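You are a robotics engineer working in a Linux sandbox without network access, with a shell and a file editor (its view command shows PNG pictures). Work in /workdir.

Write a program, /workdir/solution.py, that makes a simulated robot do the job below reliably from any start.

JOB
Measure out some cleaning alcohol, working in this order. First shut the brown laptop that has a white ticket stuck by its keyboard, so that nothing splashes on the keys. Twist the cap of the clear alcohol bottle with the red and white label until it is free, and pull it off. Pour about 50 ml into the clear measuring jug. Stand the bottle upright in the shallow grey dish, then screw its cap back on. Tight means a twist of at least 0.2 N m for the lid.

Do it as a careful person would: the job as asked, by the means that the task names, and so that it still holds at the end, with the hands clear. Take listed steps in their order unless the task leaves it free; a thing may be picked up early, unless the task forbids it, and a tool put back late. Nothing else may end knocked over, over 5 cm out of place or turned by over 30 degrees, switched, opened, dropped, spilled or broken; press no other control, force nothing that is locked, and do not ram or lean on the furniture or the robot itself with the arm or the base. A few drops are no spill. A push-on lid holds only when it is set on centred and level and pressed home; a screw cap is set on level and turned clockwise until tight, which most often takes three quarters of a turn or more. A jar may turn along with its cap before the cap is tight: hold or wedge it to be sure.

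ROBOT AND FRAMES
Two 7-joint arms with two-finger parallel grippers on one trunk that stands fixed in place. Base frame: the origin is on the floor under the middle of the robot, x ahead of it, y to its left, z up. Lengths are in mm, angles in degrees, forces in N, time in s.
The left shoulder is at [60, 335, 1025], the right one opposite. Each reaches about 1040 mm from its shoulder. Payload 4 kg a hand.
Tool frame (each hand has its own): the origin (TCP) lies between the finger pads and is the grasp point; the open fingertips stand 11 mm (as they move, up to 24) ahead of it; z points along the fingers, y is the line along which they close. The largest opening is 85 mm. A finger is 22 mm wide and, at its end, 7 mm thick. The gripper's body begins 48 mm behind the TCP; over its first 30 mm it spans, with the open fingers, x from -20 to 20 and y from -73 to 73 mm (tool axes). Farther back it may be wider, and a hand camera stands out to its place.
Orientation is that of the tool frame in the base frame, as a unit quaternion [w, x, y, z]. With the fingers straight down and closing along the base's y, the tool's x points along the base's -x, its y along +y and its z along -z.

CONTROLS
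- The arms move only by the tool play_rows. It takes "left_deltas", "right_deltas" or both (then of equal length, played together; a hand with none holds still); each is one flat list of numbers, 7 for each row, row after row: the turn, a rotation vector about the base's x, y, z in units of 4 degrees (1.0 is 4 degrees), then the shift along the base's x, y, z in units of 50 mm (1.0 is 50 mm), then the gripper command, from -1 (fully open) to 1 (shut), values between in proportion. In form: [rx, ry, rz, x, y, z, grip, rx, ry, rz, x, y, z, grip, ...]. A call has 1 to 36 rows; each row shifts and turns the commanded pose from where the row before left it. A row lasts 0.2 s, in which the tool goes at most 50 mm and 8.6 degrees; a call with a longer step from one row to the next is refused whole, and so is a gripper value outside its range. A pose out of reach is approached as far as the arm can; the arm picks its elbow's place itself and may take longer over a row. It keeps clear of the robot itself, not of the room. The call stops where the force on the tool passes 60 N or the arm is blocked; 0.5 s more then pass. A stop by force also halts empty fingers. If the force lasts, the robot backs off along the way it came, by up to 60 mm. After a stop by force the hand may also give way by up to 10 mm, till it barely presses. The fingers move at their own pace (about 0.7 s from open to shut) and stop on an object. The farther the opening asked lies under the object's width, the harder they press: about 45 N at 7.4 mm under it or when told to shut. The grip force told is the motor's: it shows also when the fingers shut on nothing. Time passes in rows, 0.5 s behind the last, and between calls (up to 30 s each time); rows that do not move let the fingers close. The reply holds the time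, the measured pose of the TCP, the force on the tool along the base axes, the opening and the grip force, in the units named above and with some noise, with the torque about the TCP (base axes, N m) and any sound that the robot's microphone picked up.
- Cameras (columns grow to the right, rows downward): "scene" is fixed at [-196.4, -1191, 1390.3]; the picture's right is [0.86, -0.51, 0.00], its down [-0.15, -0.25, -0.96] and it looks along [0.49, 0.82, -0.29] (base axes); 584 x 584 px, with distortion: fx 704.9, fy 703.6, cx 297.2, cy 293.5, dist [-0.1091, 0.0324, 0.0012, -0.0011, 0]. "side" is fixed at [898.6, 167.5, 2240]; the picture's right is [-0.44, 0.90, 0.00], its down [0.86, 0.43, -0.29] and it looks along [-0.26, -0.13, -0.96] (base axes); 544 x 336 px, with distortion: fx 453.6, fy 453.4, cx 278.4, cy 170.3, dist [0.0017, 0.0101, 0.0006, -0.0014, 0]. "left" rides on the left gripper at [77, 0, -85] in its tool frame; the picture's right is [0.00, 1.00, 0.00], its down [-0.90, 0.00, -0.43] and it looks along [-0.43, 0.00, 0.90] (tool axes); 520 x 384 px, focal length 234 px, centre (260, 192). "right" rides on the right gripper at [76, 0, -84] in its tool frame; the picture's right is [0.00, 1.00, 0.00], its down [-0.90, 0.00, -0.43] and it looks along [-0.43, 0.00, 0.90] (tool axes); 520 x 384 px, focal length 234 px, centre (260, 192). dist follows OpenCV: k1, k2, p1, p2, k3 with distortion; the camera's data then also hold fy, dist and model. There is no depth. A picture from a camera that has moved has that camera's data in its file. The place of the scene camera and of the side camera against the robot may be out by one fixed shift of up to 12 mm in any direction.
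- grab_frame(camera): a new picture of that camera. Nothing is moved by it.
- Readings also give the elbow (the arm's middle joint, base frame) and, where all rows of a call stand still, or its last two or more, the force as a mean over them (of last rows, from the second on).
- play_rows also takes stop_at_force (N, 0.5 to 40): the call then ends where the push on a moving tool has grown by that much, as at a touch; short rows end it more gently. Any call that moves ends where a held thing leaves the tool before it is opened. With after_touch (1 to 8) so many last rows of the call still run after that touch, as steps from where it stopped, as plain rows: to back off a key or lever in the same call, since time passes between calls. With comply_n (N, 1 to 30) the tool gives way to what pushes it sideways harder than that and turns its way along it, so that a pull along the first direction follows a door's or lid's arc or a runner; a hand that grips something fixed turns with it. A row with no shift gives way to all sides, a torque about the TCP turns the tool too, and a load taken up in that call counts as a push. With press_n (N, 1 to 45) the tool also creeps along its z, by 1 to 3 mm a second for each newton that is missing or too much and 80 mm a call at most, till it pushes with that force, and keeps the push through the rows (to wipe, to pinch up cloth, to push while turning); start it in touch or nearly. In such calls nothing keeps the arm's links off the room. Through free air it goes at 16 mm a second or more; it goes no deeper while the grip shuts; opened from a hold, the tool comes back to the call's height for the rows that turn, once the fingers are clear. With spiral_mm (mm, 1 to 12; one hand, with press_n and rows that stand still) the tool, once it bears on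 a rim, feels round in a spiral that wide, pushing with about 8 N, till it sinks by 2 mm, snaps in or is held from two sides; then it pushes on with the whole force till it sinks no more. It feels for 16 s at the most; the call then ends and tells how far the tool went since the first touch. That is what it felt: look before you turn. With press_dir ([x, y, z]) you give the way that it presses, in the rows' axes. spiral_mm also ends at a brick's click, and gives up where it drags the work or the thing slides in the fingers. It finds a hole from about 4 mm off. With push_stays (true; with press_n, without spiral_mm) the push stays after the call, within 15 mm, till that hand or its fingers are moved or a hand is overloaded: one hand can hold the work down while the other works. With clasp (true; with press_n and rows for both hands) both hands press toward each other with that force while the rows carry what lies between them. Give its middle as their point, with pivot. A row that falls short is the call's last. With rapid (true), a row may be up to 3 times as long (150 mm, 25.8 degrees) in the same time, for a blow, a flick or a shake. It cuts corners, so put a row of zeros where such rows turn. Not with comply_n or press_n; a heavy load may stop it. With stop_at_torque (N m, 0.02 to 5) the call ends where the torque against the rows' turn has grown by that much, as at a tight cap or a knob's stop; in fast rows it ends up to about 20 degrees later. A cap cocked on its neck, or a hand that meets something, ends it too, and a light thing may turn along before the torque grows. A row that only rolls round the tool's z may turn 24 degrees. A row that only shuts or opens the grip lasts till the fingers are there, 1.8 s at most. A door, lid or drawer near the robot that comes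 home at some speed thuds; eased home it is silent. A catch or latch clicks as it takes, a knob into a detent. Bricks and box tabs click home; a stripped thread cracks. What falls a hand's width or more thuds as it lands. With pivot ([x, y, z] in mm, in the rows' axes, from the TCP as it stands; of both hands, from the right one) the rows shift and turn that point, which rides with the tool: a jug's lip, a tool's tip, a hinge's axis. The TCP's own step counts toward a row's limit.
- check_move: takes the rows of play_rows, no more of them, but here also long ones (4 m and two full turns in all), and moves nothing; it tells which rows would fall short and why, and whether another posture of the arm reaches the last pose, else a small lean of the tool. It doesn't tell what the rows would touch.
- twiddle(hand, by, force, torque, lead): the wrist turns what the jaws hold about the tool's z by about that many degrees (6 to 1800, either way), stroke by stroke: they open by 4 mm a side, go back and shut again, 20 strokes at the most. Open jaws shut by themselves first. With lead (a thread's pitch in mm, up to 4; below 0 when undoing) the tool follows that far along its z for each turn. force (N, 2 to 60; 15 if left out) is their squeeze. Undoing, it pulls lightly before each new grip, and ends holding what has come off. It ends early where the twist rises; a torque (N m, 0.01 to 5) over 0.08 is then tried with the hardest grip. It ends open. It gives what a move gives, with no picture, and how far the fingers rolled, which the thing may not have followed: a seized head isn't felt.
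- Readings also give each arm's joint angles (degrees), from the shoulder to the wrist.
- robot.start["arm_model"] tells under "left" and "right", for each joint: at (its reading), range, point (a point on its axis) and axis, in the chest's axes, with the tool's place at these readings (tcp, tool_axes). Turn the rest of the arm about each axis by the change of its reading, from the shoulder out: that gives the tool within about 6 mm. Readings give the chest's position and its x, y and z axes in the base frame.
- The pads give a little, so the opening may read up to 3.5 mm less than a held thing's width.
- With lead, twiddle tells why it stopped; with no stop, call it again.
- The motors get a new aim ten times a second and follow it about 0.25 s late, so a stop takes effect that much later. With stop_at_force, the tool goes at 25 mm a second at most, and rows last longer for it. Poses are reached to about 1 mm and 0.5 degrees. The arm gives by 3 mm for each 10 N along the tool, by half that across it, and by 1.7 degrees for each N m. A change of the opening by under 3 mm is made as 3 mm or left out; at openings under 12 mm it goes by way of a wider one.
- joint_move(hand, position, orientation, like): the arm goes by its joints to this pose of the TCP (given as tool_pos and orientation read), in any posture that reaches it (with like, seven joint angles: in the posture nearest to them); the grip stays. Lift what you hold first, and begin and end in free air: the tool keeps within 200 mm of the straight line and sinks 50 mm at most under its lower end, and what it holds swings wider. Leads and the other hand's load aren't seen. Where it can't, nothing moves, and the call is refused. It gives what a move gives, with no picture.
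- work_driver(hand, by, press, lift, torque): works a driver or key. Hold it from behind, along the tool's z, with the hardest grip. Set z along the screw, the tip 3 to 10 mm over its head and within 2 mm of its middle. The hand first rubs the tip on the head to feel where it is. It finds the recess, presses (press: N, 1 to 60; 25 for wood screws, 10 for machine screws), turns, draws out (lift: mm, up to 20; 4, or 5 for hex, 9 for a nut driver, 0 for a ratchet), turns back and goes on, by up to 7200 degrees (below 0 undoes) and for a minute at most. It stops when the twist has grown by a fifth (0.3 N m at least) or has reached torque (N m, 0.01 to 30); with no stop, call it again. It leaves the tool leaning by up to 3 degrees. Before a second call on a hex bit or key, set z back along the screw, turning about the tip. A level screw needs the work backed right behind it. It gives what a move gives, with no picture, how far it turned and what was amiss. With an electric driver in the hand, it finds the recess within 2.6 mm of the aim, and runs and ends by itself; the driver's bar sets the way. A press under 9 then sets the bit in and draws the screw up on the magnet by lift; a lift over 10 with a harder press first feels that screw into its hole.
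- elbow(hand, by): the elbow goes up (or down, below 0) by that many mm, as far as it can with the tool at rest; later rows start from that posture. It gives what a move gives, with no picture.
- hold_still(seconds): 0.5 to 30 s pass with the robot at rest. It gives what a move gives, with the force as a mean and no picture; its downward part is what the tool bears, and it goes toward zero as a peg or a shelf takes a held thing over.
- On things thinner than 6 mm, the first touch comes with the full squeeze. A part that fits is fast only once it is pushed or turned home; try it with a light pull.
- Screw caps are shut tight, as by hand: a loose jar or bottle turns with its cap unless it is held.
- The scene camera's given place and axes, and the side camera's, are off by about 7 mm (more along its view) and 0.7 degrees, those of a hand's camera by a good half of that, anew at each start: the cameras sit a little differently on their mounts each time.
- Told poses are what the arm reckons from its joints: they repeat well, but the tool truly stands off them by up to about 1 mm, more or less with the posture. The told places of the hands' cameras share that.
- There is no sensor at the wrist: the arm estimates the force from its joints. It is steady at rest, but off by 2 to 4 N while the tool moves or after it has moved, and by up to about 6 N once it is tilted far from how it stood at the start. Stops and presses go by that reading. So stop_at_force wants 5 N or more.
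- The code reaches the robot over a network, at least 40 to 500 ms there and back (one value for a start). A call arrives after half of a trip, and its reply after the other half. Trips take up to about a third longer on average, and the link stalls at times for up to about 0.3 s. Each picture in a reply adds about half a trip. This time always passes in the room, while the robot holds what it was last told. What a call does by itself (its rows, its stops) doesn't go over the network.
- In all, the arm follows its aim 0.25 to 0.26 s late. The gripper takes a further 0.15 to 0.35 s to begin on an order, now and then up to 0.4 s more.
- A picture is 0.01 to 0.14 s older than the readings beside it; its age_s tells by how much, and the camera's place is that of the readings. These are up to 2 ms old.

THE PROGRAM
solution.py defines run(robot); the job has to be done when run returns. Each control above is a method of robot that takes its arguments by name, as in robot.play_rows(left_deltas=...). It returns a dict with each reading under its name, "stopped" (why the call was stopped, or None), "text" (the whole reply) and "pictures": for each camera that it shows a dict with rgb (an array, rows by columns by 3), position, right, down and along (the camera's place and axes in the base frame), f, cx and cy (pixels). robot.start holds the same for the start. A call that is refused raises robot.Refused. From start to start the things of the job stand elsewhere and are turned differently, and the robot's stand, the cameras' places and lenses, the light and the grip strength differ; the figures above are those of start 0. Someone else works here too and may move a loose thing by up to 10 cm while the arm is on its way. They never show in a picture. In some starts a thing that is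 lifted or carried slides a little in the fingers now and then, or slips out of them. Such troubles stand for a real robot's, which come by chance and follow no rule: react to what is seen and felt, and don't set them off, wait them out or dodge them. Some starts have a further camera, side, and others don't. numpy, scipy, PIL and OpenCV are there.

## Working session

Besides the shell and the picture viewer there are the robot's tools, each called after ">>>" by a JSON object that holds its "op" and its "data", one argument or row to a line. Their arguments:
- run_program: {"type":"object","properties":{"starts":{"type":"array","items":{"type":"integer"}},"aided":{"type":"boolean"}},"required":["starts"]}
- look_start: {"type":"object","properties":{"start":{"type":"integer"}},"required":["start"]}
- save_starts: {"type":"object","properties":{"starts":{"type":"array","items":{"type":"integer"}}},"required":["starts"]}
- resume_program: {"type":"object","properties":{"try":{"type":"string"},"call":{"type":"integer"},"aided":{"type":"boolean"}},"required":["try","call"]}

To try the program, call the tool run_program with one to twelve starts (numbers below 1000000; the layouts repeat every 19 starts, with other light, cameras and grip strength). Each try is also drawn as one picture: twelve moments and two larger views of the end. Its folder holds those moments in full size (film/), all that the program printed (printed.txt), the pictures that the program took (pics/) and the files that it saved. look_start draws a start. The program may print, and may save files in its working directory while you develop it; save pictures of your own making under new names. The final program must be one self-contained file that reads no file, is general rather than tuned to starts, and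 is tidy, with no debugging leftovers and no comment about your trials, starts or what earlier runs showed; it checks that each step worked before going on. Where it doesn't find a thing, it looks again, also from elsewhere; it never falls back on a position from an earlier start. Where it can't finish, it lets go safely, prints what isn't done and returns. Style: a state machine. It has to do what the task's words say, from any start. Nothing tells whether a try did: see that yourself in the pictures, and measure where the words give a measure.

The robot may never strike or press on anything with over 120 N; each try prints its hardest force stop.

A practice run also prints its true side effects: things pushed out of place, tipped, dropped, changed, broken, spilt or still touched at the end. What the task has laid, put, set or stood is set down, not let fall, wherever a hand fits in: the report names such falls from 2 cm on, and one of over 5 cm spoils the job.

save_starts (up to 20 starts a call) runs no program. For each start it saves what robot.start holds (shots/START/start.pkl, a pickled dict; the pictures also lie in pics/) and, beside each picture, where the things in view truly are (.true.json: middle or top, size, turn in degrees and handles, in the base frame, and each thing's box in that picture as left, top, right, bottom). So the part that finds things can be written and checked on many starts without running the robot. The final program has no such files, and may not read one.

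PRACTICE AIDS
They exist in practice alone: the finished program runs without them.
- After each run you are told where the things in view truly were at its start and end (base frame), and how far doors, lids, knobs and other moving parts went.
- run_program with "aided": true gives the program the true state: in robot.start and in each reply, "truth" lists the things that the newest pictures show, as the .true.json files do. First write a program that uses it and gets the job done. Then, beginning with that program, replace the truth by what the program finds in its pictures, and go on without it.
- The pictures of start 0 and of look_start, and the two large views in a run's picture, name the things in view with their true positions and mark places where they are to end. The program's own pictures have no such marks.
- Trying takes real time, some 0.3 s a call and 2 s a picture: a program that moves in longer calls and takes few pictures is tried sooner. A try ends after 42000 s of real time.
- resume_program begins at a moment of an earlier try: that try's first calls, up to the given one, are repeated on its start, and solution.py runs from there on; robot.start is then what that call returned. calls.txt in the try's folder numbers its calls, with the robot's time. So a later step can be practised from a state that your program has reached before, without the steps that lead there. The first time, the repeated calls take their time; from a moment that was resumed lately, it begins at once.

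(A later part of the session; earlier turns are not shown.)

```bash
cd /workdir; cat src/a_geom.py src/e_body.py src/f_plan.py; cat dev/log.py dev/strokes.py dev/dry.py dev/mk2.sh
```

```text
import collections
import contextlib

import cv2
import numpy as np
from scipy.optimize import least_squares
from scipy.spatial.transform import Rotation

UP = np.array([0.0, 0.0, 1.0])
HANDS = ("left", "right")


# ---------------------------------------------------------------- geometry

def unit(v):
    v = np.asarray(v, float)
    return v / np.linalg.norm(v, axis=-1, keepdims=True)


def apart(a, b):
    """The level distance between two places."""
    return float(np.linalg.norm((a - b)[:2]))


def turn(axis, degrees):
    x, y, z = unit(axis)
    k = np.array([[0, -z, y], [z, 0, -x], [-y, x, 0]])
    a = np.radians(degrees)
    return np.eye(3) + np.sin(a) * k + (1 - np.cos(a)) * k @ k


def rotvec(matrix):
    return Rotation.from_matrix(matrix).as_rotvec(degrees=True)


def from_rotvec(vector):
    return Rotation.from_rotvec(vector, degrees=True).as_matrix()


def heading(azimuth):
    a = np.radians(azimuth)
    return np.stack([np.cos(a), np.sin(a), 0 * a], -1)


def azimuth_of(v):
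    return float(np.degrees(np.arctan2(v[1], v[0])))


def tool_axes(azimuth, pitch):
    """Tool frame with the fingers along azimuth, pitch below level, and the camera on top."""
    c, s = np.cos(np.radians(pitch)), np.sin(np.radians(pitch))
    z = heading(azimuth) * c - UP * s
    x = heading(azimuth) * s + UP * c
    return np.column_stack([x, np.cross(z, x), z])


def pose_in(reply, hand):
    w, x, y, z = reply[hand + "_orientation"]
    return np.array(reply[hand + "_tool_pos"], float), Rotation.from_quat([x, y, z, w]).as_matrix()


def box(xs, ys, zs):
    return np.array([[x, y, z] for x in xs for y in ys for z in zs], float)


def line(a, b, n):
    """Points inside the segment a-b, each with its direction."""
    a, b = np.asarray(a, float), np.asarray(b, float)
    return a + np.outer((np.arange(n) + 0.5) / n, b - a), np.tile(unit(b - a), (n, 1))


def fingertip(opening):
    """How far the fingertips stand ahead of the TCP."""
    return float(np.interp(opening, [0, 30, 45, 60, 75, 85], [24, 22.8, 21, 18.3, 14.5, 11]))


# ---------------------------------------------------------------- the robot

LONGEST_LEVER = 800.0


class Trouble(Exception):
    """A step did not work."""


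class Arm:
    """One arm's kinematics, from the robot's own model of it."""

    def __init__(self, model, chest):
        self.at = np.array(model["at"])
        self.low, self.high = np.array(model["range"], float).T
        self.points, self.axes = np.array(model["point"]) + chest, unit(model["axis"])
        self.tcp, self.tool = np.array(model["tcp"]) + chest, np.array(model["tool_axes"]).T
        self.shoulder = np.append(self.points[0, :2], self.points[1, 2])
        self.upper = np.linalg.norm(self.points[3] - self.shoulder)
        self.fore = np.linalg.norm(self.points[5] - self.points[3])
        self.hand = np.linalg.norm(self.tcp - self.points[5])

    def forward(self, angles):
        r, t, points, axes = np.eye(3), np.zeros(3), [], []
        for point, axis, change in zip(self.points, self.axes, angles - self.at):
            points.append(r @ point + t)
            axes.append(r @ axis)
            q = turn(axes[-1], change)
            r, t = q @ r, q @ (t - points[-1]) + points[-1]
        return r @ self.tcp + t, r @ self.tool, np.array(points), np.array(axes)

    def solve(self, pose, angles):
        """Joint angles for the pose, with the rolling joints drawn to their middles, or None."""
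        angles = np.array(angles, float)
        for step in range(50):
            tcp, tool, points, axes = self.forward(angles)
            miss = np.append(pose[0] - tcp, 200 * np.radians(rotvec(pose[1] @ tool.T)))
            if step > 20 and np.linalg.norm(miss) < 1:
                return angles
            jacobian = np.hstack([np.cross(axes, tcp - points), 200 * axes]).T
            inverse = jacobian.T @ np.linalg.inv(jacobian @ jacobian.T + 100 * np.eye(6))
            pull = -angles * [0, 0, 0.3, 0, 0.03, 0, 0.03] * (step < 20)
            change = np.degrees(inverse @ miss) + pull - inverse @ jacobian @ pull
            angles = np.clip(angles + change * min(1, 20 / np.abs(change).max()), self.low + 3, self.high - 3)
        return None

    def posture(self, pose):
        """An elbow-up posture for the pose that leaves the wrist room to turn both ways, or None."""
        base = np.sign(self.axes[0, 2]) * azimuth_of(self.elbow_and_wrist(pose)[1] - self.shoulder)
        found = [self.solve(pose, [base, 25, 0, 95, roll, bend, 0]) for bend in (-45, 45) for roll in (-60, 60)]
        found = [q for q in found if q is not None]
        return min(found, key=lambda q: np.sum(q[[2, 4, 6]] ** 2 * [3, 1, 1]), default=None)

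    def elbow_and_wrist(self, pose):
        wrist = pose[0] - self.hand * pose[1][:, 2]
        along, span = unit(wrist - self.shoulder), np.linalg.norm(wrist - self.shoulder)
        out = min((span ** 2 + self.upper ** 2 - self.fore ** 2) / (2 * span), self.upper)
        return self.shoulder + out * along + np.sqrt(self.upper ** 2 - out ** 2) * unit(UP - along[2] * along), wrist

    def slack(self, pose):
        """About how many mm the pose lies within what the arm reaches and can lift itself from; below 0 outside it."""
        elbow, wrist = self.elbow_and_wrist(pose)
        span = np.linalg.norm(wrist - self.shoulder)
        bend = np.degrees(np.arccos(np.clip(unit(wrist - elbow) @ pose[1][:, 2], -1, 1)))
        lever = 0.6 * apart(wrist, self.shoulder) + 0.4 * apart(pose[0], self.shoulder)
        return min(self.upper + self.fore - 8 - span, span - 265, 4 * (self.high[5] - 8 - bend), LONGEST_LEVER - lever)


def between(a, b, step, degrees):
    """Poses on the straight way from a to b, eased in and out."""
    spin = rotvec(b[1] @ a[1].T)
    rows = max(np.linalg.norm(b[0] - a[0]) / step, np.linalg.norm(spin) / degrees)
    n = int(np.ceil(rows)) + (2 if rows > 2 else 0) or 1
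    speed = np.minimum(1, np.minimum(np.arange(1, n + 1), np.arange(n, 0, -1)) / 3) if rows > 2 else np.ones(n)
    return [(a[0] + s * (b[0] - a[0]), from_rotvec(s * spin) @ a[1]) for s in np.cumsum(speed) / speed.sum()]


class Body:
    """The robot's controls in terms of poses: (place, axes) of a tool in the base frame."""

    def __init__(self, robot):
        self.robot, self.reply = robot, robot.start
        chest = np.array(self.reply["chest position"])
        self.arms = {h: Arm(self.reply["arm_model"][h], chest) for h in HANDS}
        self.asked = {h: 85.0 for h in HANDS}
        self.mounts = {h: told_mount(self.reply["pictures"][h], self.pose(h)) for h in HANDS}
        self.settled = True

    def pose(self, hand):
        return pose_in(self.reply, hand)

    def opening(self, hand):
        return self.reply[hand + "_grip_width"]

    def wound(self, hand):
        """Whether one of the arm's rolling joints is near its end."""
        return np.max(np.abs(self.reply[hand + "_joint angles"][::2])) > self.arms[hand].high[::2].min() - 35

    def holds(self, hand):
        """Whether something keeps the fingers wider than they were told to be."""
        return self.opening(hand) > self.asked[hand] + 3

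    def rest(self, seconds=0.5):
        self.reply, self.settled = self.robot.hold_still(seconds=seconds), True

    def shot(self, hand):
        """A new picture with the tool's pose and opening."""
        if not self.settled:
            self.rest()
        return self.robot.grab_frame(camera=hand)["pictures"][hand], self.pose(hand), self.opening(hand)

    def look(self, hand):
        return View(*self.shot(hand), self.mounts[hand])

    def correct_mount(self, hand):
        """Finds where the camera truly sits, from the open fingers in the first picture."""
        start = self.robot.start
        view = View(start["pictures"][hand], pose_in(start, hand), self.opening(hand), self.mounts[hand])
        shift = mount_error([view])
        if shift is not None:
            self.mounts[hand] = self.mounts[hand][0] + shift, self.mounts[hand][1]

    def rows(self, hand, poses):
        rows, before = [], self.pose(hand)
        for pose in poses:
            rows.append([*(rotvec(pose[1] @ before[1].T) / 4), *((pose[0] - before[0]) / 50),
                         1 - 2 * self.asked[hand] / 85])
            before = pose
        return [{hand + "_deltas": [float(v) for row in rows[i:i + 36] for v in row]}
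                for i in range(0, len(rows), 36)]

    def follow(self, hand, poses, **options):
        """Plays one row for each pose; tells why it stopped early, or None."""
        for call in self.rows(hand, poses):
            self.reply, self.settled = self.robot.play_rows(**call, **options), False
            if self.reply["stopped"]:
                break
        return self.reply["stopped"]

    def can_follow(self, hand, poses):
        poses = poses[::-1][::int(np.ceil(len(poses) / 36))][::-1]
        return hand + " hand would fall short" not in self.robot.check_move(**self.rows(hand, poses)[0])

    def arrived(self, hand, pose):
        here = self.pose(hand)
        return np.linalg.norm(here[0] - pose[0]) < 5 and np.linalg.norm(rotvec(here[1] @ pose[1].T)) < 3

    def move(self, hand, *stations, step=35.0, degrees=6.0):
        """Goes through the poses on straight lines."""
        poses = [self.pose(hand)]
        for station in stations:
            poses += between(poses[-1], station, step, degrees)
        stopped = self.follow(hand, poses[1:])
        if not stopped and not self.arrived(hand, poses[-1]):
            stopped = self.follow(hand, between(self.pose(hand), poses[-1], step / 2, degrees / 2))
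        if stopped or not self.arrived(hand, poses[-1]):
            raise Trouble(f"the {hand} hand did not get to its place: {stopped or 'out of reach'}")

    def shift(self, hand, by, step=35.0):
        place, axes = self.pose(hand)
        self.move(hand, (place + by, axes), step=step)

    def touch(self, hand, by, force, step=2.5):
        """Shifts slowly till something resists with that force; tells whether something did."""
        place, axes = self.pose(hand)
        shares = np.linspace(0, 1, int(np.linalg.norm(by) / step) + 2)[1:]
        return bool(self.follow(hand, [(place + s * by, axes) for s in shares], stop_at_force=force))

    def swing(self, hand, pose):
        """Goes to a pose in free air by the joints, into a good posture; on a straight line if that is refused."""
        like = self.arms[hand].posture(pose)
        x, y, z, w = Rotation.from_matrix(pose[1]).as_quat().tolist()
        if like is not None:
            try:
                self.reply = self.robot.joint_move(hand=hand, position=pose[0].tolist(),
                                                   orientation=[w, x, y, z], like=like.tolist())
                self.settled = False
            except self.robot.Refused:
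                pass
        if not self.arrived(hand, pose):
            self.move(hand, pose)

    def grip(self, hand, opening):
        self.asked[hand] = opening
        self.follow(hand, [self.pose(hand)])



# ---------------------------------------------------------------- poses

HOLD_PITCH, CAP_PITCH = 12.0, 50.0
CAP_IN_TOOL = Round([-11.6, 0, 23.3], tool_axes(0, CAP_PITCH).T @ UP)
BOTTLE_GRIP, CAP_GRIP, CAP_RELEASE = 52.0, 22.0, 44.0
STREAM_THROW, RIM_ROOM = 20.0, 10.0
WATCH_HEIGHT, WATCH_BACK = 300.0, 195.0


# Bodies are rows of spheres: x, y, z and radius.

def hand_body(pose, opening):
    gap = opening / 2
    fingers = [(0, side * y, z, r) for side in (1, -1)
               for y, z, r in ((gap + 2, 12, 12), (gap + 8, -15, 16), (30 + gap * 0.55, -50, 26))]
    rest = [(-10, 0, -100, 45), (75, 0, -95, 28), (45, 0, -145, 45)] + [(0, 0, z, 48) for z in (-150, -200, -255, -310)]
    spheres = np.array(fingers + rest, float)
    return np.column_stack([spheres[:, :3] @ pose[1].T + pose[0], spheres[:, 3]])


def arm_body(arm, pose, opening):
    forearm = line(*arm.elbow_and_wrist(pose), 5)[0]
    return np.vstack([hand_body(pose, opening), np.column_stack([forearm, np.full(5, 50)])])


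def bottle_body(bottle):
    return np.array([[*bottle.at(height), r] for height, r in ((25, 34), (60, 34), (95, 34), (130, 24), (158, 17))])


def jug_body(jug):
    """The jug with room for its handle on every side."""
    return np.array([[*(jug.origin + out * heading(azimuth) + height * UP), r] for azimuth in range(0, 360, 24)
                     for out, height, r in ((58, 133, 14), (78, 105, 24), (70, 55, 28))])


def room(a, b):
    return float((np.linalg.norm(a[:, None, :3] - b[:, :3], axis=2) - a[:, None, 3] - b[:, 3]).min())


def surface(body):
    ways = unit(box((-1, 0.01, 1), (-1, 0, 1), (-1, 0, 1)))
    return (body[:, None, :3] + body[:, None, 3:] * ways).reshape(-1, 3)


def aligning(a, b):
    """The smallest turn that takes the direction a to b."""
    return from_rotvec(np.degrees(np.arccos(np.clip(a @ b, -1, 1))) * unit(np.cross(a, b) + [1e-9, 0, 0]))


def moved(pose, by):
    return pose[0] + by, pose[1]


def holding(held, target, azimuth, pitch):
    """The tool's pose that puts a round thing, given in the tool's frame, at the target."""
    axes = tool_axes(azimuth, pitch)
    axes = aligning(axes @ held.axis, target.axis) @ axes
    return target.foot - axes @ held.foot, axes


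def grasp_pose(foot, azimuth, back=0.0):
    return foot + GRIP_HEIGHT * UP - back * heading(azimuth), tool_axes(azimuth, HOLD_PITCH)


def cap_pose(underside, azimuth, held=CAP_IN_TOOL):
    return holding(held, Round(underside), azimuth, CAP_PITCH)


def hooking_path(held, mouth, azimuth):
    """Poses that tip the cap, hook its low edge over the neck, draw it back, and level it as it goes down."""
    stations = [holding(held, Round(mouth + out * heading(azimuth) + up * UP, turn(heading(azimuth + 90), tip) @ UP),
                        azimuth, CAP_PITCH)
                for out, up, tip in ((3, 6, 15), (3, 1.3, 15), (-2.2, 1, 15), (-2.2, -3, 6), (0, -6, 0), (0, -10.5, 0))]
    return stations[:1] + [pose for a, b in zip(stations, stations[1:]) for pose in between(a, b, 1.1, 2.5)]


def stroke_range(arm, bottle, hold_azimuth):
    """The azimuths between which the right hand can turn the cap, beside the holding hand."""
    natural = azimuth_of(bottle.foot - arm.shoulder)
    free = [a for a in np.arange(natural - 45, natural + 61, 5) if a > hold_azimuth + 38
            and min(arm.slack(cap_pose(bottle.at(CAP["seat"] + up), a)) for up in (0, 40)) > 8]
    return (free[0], min(free[-1], free[0] + 90)) if free else (natural, natural)


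def hold_azimuth(arms, foot, jug):
    """From where the left hand best holds the bottle at this place."""
    obstacle = jug_body(jug)

    def merit(azimuth):
        poses = [grasp_pose(foot, azimuth, back) for back in (0, 65, 130)]
        slack = min(arms["left"].slack(pose) for pose in poses)
        free = min(room(hand_body(pose, 85), obstacle) for pose in poses)
        low, high = stroke_range(arms["right"], Round(foot), azimuth)
        return 3 * min(slack, 14) + 3 * min(free, 25) + 0.5 * (high - low) - 0.2 * abs(azimuth + 70)

    return max(np.arange(-120, 1, 5.0), key=merit)


def pour_pose(held, aim, azimuth, tilt):
    """The left tool's pose at a tilt. It turns about a point from which the stream falls on the aim
    while the lower knuckle stays over the jug's rim."""
    upright = holding(held, Round((0, 0, 0)), azimuth, HOLD_PITCH)
    level = np.zeros(3), turn(heading(azimuth), 90) @ upright[1]
    stream = held.carried_by(level).at(BOTTLE["mouth"]) + STREAM_THROW * heading(azimuth - 90)
    over = max(-surface(hand_body(level, 60))[:, 2].min(), upright[0][2]) + RIM_ROOM
    return aim - stream * [1, 1, 0] + (JUG["height"] + over) * UP, turn(heading(azimuth), tilt) @ upright[1]


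def pour_plan(arm, held, jug):
    """The aim on the jug's floor, as near its middle as the arm reaches, the left hand's azimuth,
    and by how much the jug is still too far away."""
    natural = azimuth_of(jug.origin - arm.shoulder)

    def slack(aim, azimuth):
        return min(arm.slack(pour_pose(held, aim, azimuth, tilt)) for tilt in (0, 50, 95))

    for nearer in range(0, 29, 4):
        aim = jug.origin - nearer * heading(natural)
        azimuth = max(natural + np.arange(-20, 31, 2), key=lambda a: min(slack(aim, a), 40) - 0.1 * abs(a - natural))
        if slack(aim, azimuth) > 12:
            break
    return aim, azimuth, max(8 - slack(aim, azimuth), 0)


def rim_pose(arm, jug):
    """The right tool's pose round the jug's wall, on a side away from the handle and the spout."""
    natural = azimuth_of(jug.origin - arm.shoulder)

    def posed(azimuth, side):
        axes = turn(heading(azimuth), -6 * side) @ tool_axes(azimuth, 55)
        corner = jug.origin + (JUG["radius"] - 3) * heading(azimuth + 90 * side) + (JUG["height"] - 17) * UP
        return corner - axes @ [-11, 0, fingertip(0)], axes

    def merit(choice):
        across = abs(np.sin(np.radians(choice[0] + 90 * choice[1] - jug.yaw)))
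        return 100 * across + 2 * min(arm.slack(posed(*choice)), 30) - 0.2 * abs(choice[0] - natural)

    return posed(*max([(natural + a, side) for a in range(-50, 51, 10) for side in (1, -1)], key=merit))


def way_down(arm, pose, obstacles):
    """How much room the right hand has as it comes straight down to a pose."""
    poses = [moved(pose, up * UP) for up in (0, 60, 130, 200)]
    return min(min(arm.slack(p), room(hand_body(p, CAP_RELEASE), obstacles)) for p in poses)


def cap_grasp(cap, azimuth, pitch):
    """The right tool's pose round a cap on the desk, with the fingertips clear of the desk."""
    axes = tool_axes(azimuth, pitch)
    place = cap.at(CAP["middle"]) - axes @ CAP_IN_TOOL.at(CAP["middle"])
    tips = place + box((-11, 11), (0,), (fingertip(CAP["height"]),)) @ axes.T
    return place + max(0, cap.lowest() + 3 - tips[:, 2].min()) * UP, axes


def righting_pitch(axis):
    """The hand's pitch at which a cap with this axis in the tool's frame is nearest to upright, and how near."""
    up, pitch = max(((tool_axes(0, pitch) @ axis)[2], pitch) for pitch in range(35, 111, 5))
    return pitch, up


def best_grasp(arm, cap, obstacles):
    """The azimuth and pitch at which to take the cap so that it can be stood upright, and the room there."""
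    natural = azimuth_of(cap.foot - arm.shoulder)
    lying = abs(cap.axis[2]) < 0.5
    azimuths = azimuth_of(cap.axis) + np.arange(0, 360, 90) if lying else natural + np.arange(-60, 91, 15)

    def merit(choice):
        pose = cap_grasp(cap, *choice)
        gain = righting_pitch(cap.axis @ pose[1])[1]
        return (4 * min(way_down(arm, pose, obstacles), 15 if lying else 35) + 50 * gain
                - 0.1 * abs(choice[1] - CAP_PITCH) + 3 * np.cos(np.radians(choice[0] - natural - 15)))

    choice = max([(a, pitch) for a in azimuths for pitch in (35, CAP_PITCH, 65, 80, 95, 110)], key=merit)
    return choice, way_down(arm, cap_grasp(cap, *choice), obstacles)


def rest_pose(arm, held, spots, between_places, obstacles):
    """The right tool's pose that stands the cap on a bare place with room round it."""
    pitch = righting_pitch(held.axis)[0]

    def posed(spot, azimuth):
        axes = tool_axes(azimuth, pitch)
        cap = held.carried_by((np.zeros(3), axes))
        return spot - cap.at(CAP["middle"]) * [1, 1, 0] - cap.lowest() * UP, axes

    def merit(choice):
        spot, clutter, aside = choice
        pose = posed(spot, azimuth_of(spot - arm.shoulder) + aside)
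        detour = sum(apart(spot, place) for place in between_places) + apart(spot, arm.shoulder)
        return 3 * min(way_down(arm, pose, obstacles), 32) - 500 * clutter - 0.05 * abs(aside - 15) - 0.04 * detour

    roomy = [(spot, clutter) for spot, clutter in spots if room(np.array([[*(spot + 60 * UP), 30]]), obstacles) > 20]
    spot, _, aside = max([(*s, aside) for s in sorted(roomy, key=lambda s: s[1])[:200] for aside in range(-45, 76, 20)],
                         key=merit)
    return posed(spot, azimuth_of(spot - arm.shoulder) + aside)


def vantages(arm, target, obstacles):
    """Poses, the best first, from which the right hand's camera looks down on a place on the desk."""
    natural = azimuth_of(target - arm.shoulder)

    def posed(azimuth):
        return target + WATCH_HEIGHT * UP - WATCH_BACK * heading(azimuth), tool_axes(azimuth, CAP_PITCH)

    def merit(azimuth):
        free = room(arm_body(arm, posed(azimuth), 85), obstacles)
        return 2 * min(arm.slack(posed(azimuth)), 50) + 2 * min(free, 90) - 0.3 * abs(azimuth - natural - 20)

    return [posed(azimuth) for azimuth in sorted(natural + np.arange(-30, 101, 13), key=merit, reverse=True)]
def _fmt(o):
    if isinstance(o,Round): return 'R%s lean %.1f'%(o.foot,o.lean())
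    if isinstance(o,Placed): return 'P%s %.0f'%(o.origin[:2],o.yaw)
    if isinstance(o,tuple): return _fmt(o[0])+(' m%.2f'%o[1] if isinstance(o[1],float) else '')
    if isinstance(o,(float,np.floating)): return '%.1f'%o
    return str(o)
REC=[None]; DEPTH=[0]
def _logged(name):
    f=globals()[name]
    def g(*a,**k):
        DEPTH[0]+=1
        try: o=f(*a,**k)
        finally: DEPTH[0]-=1
        if DEPTH[0]: return o
        r=REC[0]; ex=''
        T=r.truth
        try:
            b=o[0] if isinstance(o,tuple) else o
            if isinstance(b,Round):
                if 'cap' in name: ex='err %s tilt %s'%(b.at(8)-T['lid']['centre'],T['lid'].get('tilt'))+' intool %s'%b.in_tool(pose_in(r.last,'right')).foot
                else: ex='err %s'%(b.at(84)-T['alcohol bottle']['centre'])
            if isinstance(o,Placed) and a[0]=='jug': ex='err %s'%(o.origin[:2]-np.array(T['measuring jug']['centre'][:2])+14.5*heading(T['measuring jug']['yaw'])[:2])
            if isinstance(o,Placed) and a[0]=='dish': ex='err %s'%(o.origin[:2]-T['parts dish']['centre'][:2])
        except Exception: pass
        if name=='fit_held' and o: ex+=' intool %s'%o.in_tool(a[0].tool).foot
        print('  #%d'%r.n,name,a[0] if isinstance(a[0],str) else '',_fmt(o),ex); return o
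    globals()[name]=g
for _n in 'find_bottle fit_standing fit_with_mount fit_held cap_height liquid_level fit_cap find_cap fit_neck find_shape lid_angle still_there'.split(): _logged(_n)
_Job=Job; _run=run
class Job(_Job):
    def __getattribute__(s,name):
        f=object.__getattribute__(s,name)
        if sys._getframe(1).f_code.co_name=='run' and callable(f):
            r=REC[0]; r.tag=name; print('>',name,'t',r.last['clock'],'real %d'%(time.time()-r.t0),'q',*[np.round(r.last[h+'_joint angles']).astype(int).tolist() for h in HANDS],'low elbows',r.low); r.low=[9999,9999]; JOB[0]=s
        return f
JOB=[None]
def run(robot):
    r=REC[0]=Rec(robot)
    try: _run(r)
    except Exception: print(traceback.format_exc()[-1200:]); builtins.print('CRASH')
    print('> end t',r.last['clock'],'real %d'%(time.time()-r.t0))
def _measure(self):
    t,before=self.tilted,self.level; o=_Job.measure(self)
    print('POUR full %.1f from %.1f tilt %s to %s'%(self.full,before,t,self.level),'held',self.held.foot,self.held.axis.round(3).tolist()); return o
Job.measure=_measure
def _stroke(self,*a,**k):
    o=_Job.stroke(self,*a,**k)
    if self.body.asked['right']<30:
        L=REC[0].last; print('   stroke to az %.0f'%azimuth_of(self.body.pose("right")[1][:, 2]),'Tz',L['right_ft_torque'][2],L['left_ft_torque'][2],'F',L['right_force'],'w',L['right_grip_width'],'elbows',int(L['left_elbow'][2]),int(L['right_elbow'][2]),'q',np.round(L['right_joint angles']).astype(int).tolist())
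    return o
Job.stroke=_stroke
def _dry_pour(self):
    self.body.move("left", pour_pose(self.held, self.aim, self.azimuth, 0), step=10)
    stopped=self.body.follow("left", self.tilt(0, 40, 5))
    ok=self.unmoved("jug")
    self.body.move("left", pour_pose(self.held, self.aim, self.azimuth, 0))
    if not ok: return "go_to_jug"
    self.full=self.level+16.5
    return "measure"
Job.pour=_dry_pour
#!/bin/bash
cd /workdir; cat src/*.py dev/rec.py "$@" > solution.py
```

```bash
cd /workdir; for s in 148 153; do echo == $s; cut -c1-170 runs/020_start$s/log.txt | grep -v 'fit_held\|fit_standing\|stroke to\|cap_height' | tail -62; done
```

```text
== 148
> survey t 0.0 real 0 q [-16, 24, 27, 60, -10, 99, -141] [72, -6, 41, 73, 4, 111, 150] low elbows [1408, 1444]
  #3 find_bottle  R[ 547.2 -252.5  760.3] lean 0.0 err [0.2 5.5 0.3]
  #3 find_shape laptop P[807.5 149.5] 0 
  #3 find_shape dish P[ 700.4 -212.2] 90 err [0.4 7.8]
  #3 find_shape jug P[ 565.6 -447.1] 344 err [0.6 5.9]
  #3 lid_angle  69.0 
> shut_lid t 21.8 real 75 q [22, -32, -10, 131, 34, 38, -52] [-56, -40, -64, 109, -23, 46, -16] low elbows [1380, 1339]
   [play_rows] stopped in row 18 (left hand): force
  #4 find_shape laptop None 
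> go_to_bottle t 54.2 real 178 q [11, 19, -7, 88, 8, 57, -21] [-56, -40, -64, 109, -23, 46, -16] low elbows [1364, 1341]
REFUSED joint_move it found no way there; nothing moved
  #5 find_bottle  R[ 545.7 -254.6  759.2] lean 0.0 err [-1.3  3.4 -0.8]
> take_bottle t 65.0 real 211 q [-16, 70, -78, 117, -4, -28, 73] [-56, -40, -64, 109, -23, 46, -16] low elbows [1172, 1341]
  #8 fit_with_mount  R[ 546.3 -258.1  759.4] lean 0.0 err [-0.7 -0.1 -0.6]
  #9 liquid_level  55.6 
  #9 liquid_level  55.6 
> uncap t 83.4 real 269 q [2, 96, -73, 94, 13, -27, 77] [-56, -40, -64, 109, -23, 46, -16] low elbows [981, 1341]
  #11 fit_cap  R[ 546.9 -258.   914.3] lean 0.0 m1.00 err [-0.1  1.  -1.7] tilt 0 intool [-38.4   0.8  54.2]
  #16 fit_cap  R[ 546.1 -259.1  979.2] lean 0.0 m0.67 err [ 0.1 -0.1 -1.8] tilt 1 intool [-12.4   0.   22.6]
> put_cap_down t 160.9 real 655 q [2, 96, -73, 93, 13, -27, 77] [5, 20, 27, 107, 122, -61, -69] low elbows [987, 1390]
put_cap_down: the right hand did not get to its place: out of reach
> recover t 169.7 real 700 q [2, 96, -73, 93, 13, -27, 77] [44, 78, 100, 56, 91, -65, -176] low elbows [989, 1105]
recover: the right hand did not come up
> recover t 172.7 real 714 q [2, 96, -73, 93, 13, -27, 77] [44, 76, 98, 56, 94, -64, -175] low elbows [989, 1105]
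recover: the right hand did not come up
> recover t 175.8 real 730 q [2, 96, -73, 93, 13, -27, 77] [44, 77, 101, 55, 91, -67, -176] low elbows [989, 1113]
recover: the right hand did not come up
> recover t 178.7 real 744 q [2, 96, -73, 93, 13, -27, 77] [44, 76, 99, 55, 94, -66, -176] low elbows [989, 1114]
> put_cap_down t 181.5 real 760 q [2, 96, -73, 93, 13, -27, 77] [44, 75, 99, 54, 94, -66, -175] low elbows [989, 1124]
put_cap_down: the right hand did not come up
> recover t 184.1 real 774 q [2, 96, -73, 93, 13, -27, 77] [44, 74, 100, 54, 94, -67, -176] low elbows [989, 1132]
> put_cap_down t 187.0 real 789 q [2, 96, -73, 93, 13, -27, 77] [43, 74, 99, 53, 94, -67, -175] low elbows [989, 1132]
put_cap_down: the right hand did not come up
> recover t 189.5 real 802 q [2, 96, -73, 93, 13, -27, 77] [43, 73, 100, 53, 95, -68, -176] low elbows [989, 1141]
> put_cap_down t 192.3 real 816 q [2, 96, -73, 93, 13, -27, 77] [44, 73, 100, 53, 95, -68, -175] low elbows [989, 1141]
put_cap_down: the right hand did not come up
> recover t 194.7 real 830 q [2, 96, -73, 93, 13, -27, 77] [43, 72, 100, 52, 96, -68, -175] low elbows [989, 1152]
> put_cap_down t 196.5 real 838 q [2, 96, -73, 93, 13, -27, 77] [43, 72, 100, 52, 96, -68, -175] low elbows [989, 1150]
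put_cap_down: the right hand did not come up
> recover t 199.1 real 852 q [2, 96, -73, 93, 13, -27, 77] [43, 71, 100, 51, 96, -69, -175] low elbows [990, 1156]
> put_cap_down t 201.0 real 861 q [2, 96, -73, 93, 13, -27, 77] [43, 71, 100, 51, 96, -69, -175] low elbows [988, 1156]
put_cap_down: the right hand did not come up
> recover t 203.5 real 875 q [2, 96, -73, 93, 13, -27, 77] [43, 70, 100, 50, 96, -70, -176] low elbows [988, 1159]
> put_cap_down t 205.3 real 885 q [2, 96, -73, 93, 13, -27, 77] [43, 70, 100, 50, 96, -70, -176] low elbows [988, 1159]
put_cap_down: the right hand did not come up
> recover t 207.9 real 900 q [2, 96, -73, 93, 13, -27, 77] [43, 70, 102, 50, 94, -71, -175] low elbows [990, 1160]
> put_cap_down t 209.7 real 909 q [2, 96, -73, 93, 13, -27, 77] [43, 70, 102, 50, 95, -71, -175] low elbows [988, 1160]
put_cap_down: the right hand did not come up
> give_up t 212.1 real 922 q [2, 96, -73, 93, 13, -27, 77] [42, 70, 102, 48, 95, -72, -175] low elbows [988, 1166]
Not done: pouring 50 ml, standing the bottle in the dish, screwing the cap back on
> end t 218.8 real 955
== 153
> go_to_jug t 165.9 real 674 q [22, 71, -4, 76, 60, -54, -27] [-21, 53, -35, 51, 22, 42, 9] low elbows [1165, 1190]
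  #18 find_shape jug P[ 590.1 -392.5] 4 err [1.5 2. ]
> pour t 177.2 real 724 q [44, 57, 2, 71, 22, -29, -19] [-132, 29, -113, 123, 5, 36, 36] low elbows [1164, 1395]
  #20 still_there jug True 
> measure t 194.2 real 1451 q [44, 57, 2, 71, 22, -29, -20] [-132, 29, -113, 123, 5, 36, 36] low elbows [1141, 1395]
  #21 liquid_level  53.9 
POUR full 63.6 from 63.6 tilt 89.37231870354593 to 53.94202769536738 held [-79.    0.6  16.6] [0.981, -0.002, -0.193]
> pour t 196.3 real 1466 q [45, 57, 3, 71, 22, -29, -20] [-132, 29, -113, 123, 5, 36, 36] low elbows [1250, 1395]
  #22 still_there jug True 
> measure t 214.9 real 1909 q [45, 57, 3, 71, 21, -29, -19] [-132, 29, -113, 123, 5, 36, 36] low elbows [1143, 1395]
  #23 liquid_level  45.9 
POUR full 63.6 from 53.9 tilt 90.80818225986894 to 45.89923681846245 held [-83.2   0.6  19.8] [0.972, -0.002, -0.235]
> go_to_dish t 217.0 real 1927 q [45, 58, 3, 71, 21, -30, -19] [-132, 29, -113, 123, 5, 36, 36] low elbows [1249, 1395]
  #25 find_shape dish P[ 850.9 -218.2] 90 err [0.9 1.8]
> stand_bottle t 229.2 real 1983 q [22, 61, -1, 84, 38, -45, -20] [-47, 33, -58, 89, 13, 36, 24] low elbows [1230, 1380]
  #27 still_there dish True 
   [play_rows] stopped in row 12 (left hand): force
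> fetch_cap t 247.5 real 2057 q [21, 68, -3, 80, 36, -47, -17] [-47, 33, -58, 89, 13, 36, 24] low elbows [1093, 1380]
  #30 fit_cap  R[ 881.7 -378.5  760.1] lean 0.0 m1.00 err [0.7 0.5 0.1] tilt 0 intool [-58.5  -0.5  78.5]
> set_cap t 262.1 real 2106 q [21, 68, -3, 80, 36, -47, -17] [-21, 53, -35, 50, 22, 43, 8] low elbows [1184, 1193]
  #32 fit_cap  R[ 824.6 -262.2  944.6] lean 0.6 m0.73 err [ 0.5 -0.2 -0.4] tilt 1 intool [-13.5   0.5  24.9]
  #32 fit_neck  R[ 852.  -217.1  764.5] lean 0.0 err [-0.   0.9  0.5]
  #33 fit_cap  R[ 850.9 -218.6  938.9] lean 0.3 m1.00 err [-1.1 -1.7 -1.1] tilt 0 intool [-15.2   0.5  23.7]
set_cap: the right hand did not get to its place: out of reach
> recover t 278.9 real 2173 q [25, 76, -6, 52, 46, -31, -30] [-1, 74, -48, 1, 24, 89, 55] low elbows [1124, 1146]
> go_to_bottle t 281.3 real 2182 q [25, 76, -6, 52, 46, -31, -30] [-1, 73, -48, 1, 23, 89, 54] low elbows [1124, 1147]
   [play_rows] stopped in row 12 (left hand): the arm was blocked (hand on the other arm); the commanded pose is now the measured one
go_to_bottle: the left hand did not come up
> recover t 284.9 real 2197 q [24, 65, -10, 50, 86, -19, -71] [-1, 73, -48, 1, 23, 90, 54] low elbows [1206, 1155]
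> go_to_bottle t 287.5 real 2207 q [24, 65, -10, 50, 87, -19, -73] [-1, 72, -47, 1, 23, 90, 54] low elbows [1204, 1154]
   [play_rows] stopped in row 7 (left hand): the arm was blocked (hand on the other arm); the commanded pose is now the measured one
go_to_bottle: the left hand did not come up
> recover t 290.1 real 2218 q [29, 64, 6, 44, 103, -27, -103] [-2, 71, -48, 2, 23, 91, 53] low elbows [1211, 1165]
> go_to_bottle t 292.7 real 2227 q [30, 64, 6, 43, 104, -28, -105] [-2, 70, -47, 2, 23, 91, 53] low elbows [1208, 1163]
   [play_rows] stopped in row 7 (left hand): the arm was blocked (hand on the other arm); the commanded pose is now the measured one
go_to_bottle: the left hand did not come up
> recover t 295.3 real 2237 q [32, 66, 18, 34, 112, -38, -124] [-3, 70, -48, 3, 23, 91, 53] low elbows [1196, 1174]
> go_to_bottle t 296.9 real 2243 q [32, 66, 19, 34, 112, -38, -125] [-3, 70, -48, 3, 23, 90, 53] low elbows [1194, 1174]
   [play_rows] stopped in row 7 (left hand): the arm was blocked (hand on the other arm); the commanded pose is now the measured one
go_to_bottle: the left hand did not come up
> recover t 299.5 real 2253 q [32, 71, 28, 17, 116, -50, -142] [-3, 70, -47, 1, 23, 92, 53] low elbows [1156, 1171]
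> go_to_bottle t 301.1 real 2259 q [32, 72, 28, 17, 116, -50, -142] [-3, 70, -47, 1, 23, 92, 53] low elbows [1155, 1171]
   [play_rows] stopped in row 5 (left hand): the arm was blocked (hand on the other arm); the commanded pose is now the measured one
go_to_bottle: the left hand did not come up
> recover t 303.5 real 2269 q [29, 76, 34, 2, 117, -56, -153] [-3, 70, -48, 1, 22, 92, 53] low elbows [1119, 1172]
> go_to_bottle t 305.1 real 2275 q [29, 77, 34, 2, 117, -56, -153] [-3, 70, -48, 1, 22, 92, 53] low elbows [1119, 1172]
go_to_bottle: the left hand did not come up
> recover t 306.6 real 2282 q [29, 76, 35, 2, 116, -57, -154] [-3, 70, -48, 1, 22, 92, 53] low elbows [1121, 1173]
> go_to_bottle t 308.2 real 2288 q [29, 76, 35, 2, 116, -57, -154] [-3, 70, -48, 1, 22, 92, 53] low elbows [1121, 1173]
go_to_bottle: the left hand did not come up
> recover t 309.8 real 2295 q [29, 76, 37, 2, 115, -57, -154] [-3, 70, -48, 1, 22, 92, 53] low elbows [1124, 1173]
> go_to_bottle t 311.4 real 2301 q [29, 76, 37, 2, 115, -57, -154] [-3, 70, -48, 1, 22, 92, 53] low elbows [1124, 1173]
   [play_rows] stopped in row 3 (left hand): the arm was blocked (hand on the other arm); the commanded pose is now the measured one
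go_to_bottle: the left hand did not come up
> recover t 313.5 real 2310 q [30, 76, 37, 2, 115, -58, -155] [-3, 70, -48, 1, 22, 93, 53] low elbows [1126, 1173]
> go_to_bottle t 315.0 real 2316 q [30, 76, 37, 2, 115, -58, -154] [-3, 70, -48, 1, 22, 93, 53] low elbows [1126, 1171]
go_to_bottle: the left hand did not come up
> recover t 316.7 real 2323 q [30, 75, 40, 2, 113, -58, -156] [-3, 70, -48, 1, 22, 92, 53] low elbows [1126, 1173]
> give_up t 318.3 real 2329 q [30, 75, 40, 2, 113, -58, -156] [-3, 70, -48, 1, 22, 93, 53] low elbows [1126, 1173]
   [play_rows] stopped in row 7 (left hand): the arm was blocked (hand on the other arm); the commanded pose is now the measured one
Not done: screwing the cap back on
> end t 321.6 real 2344
```

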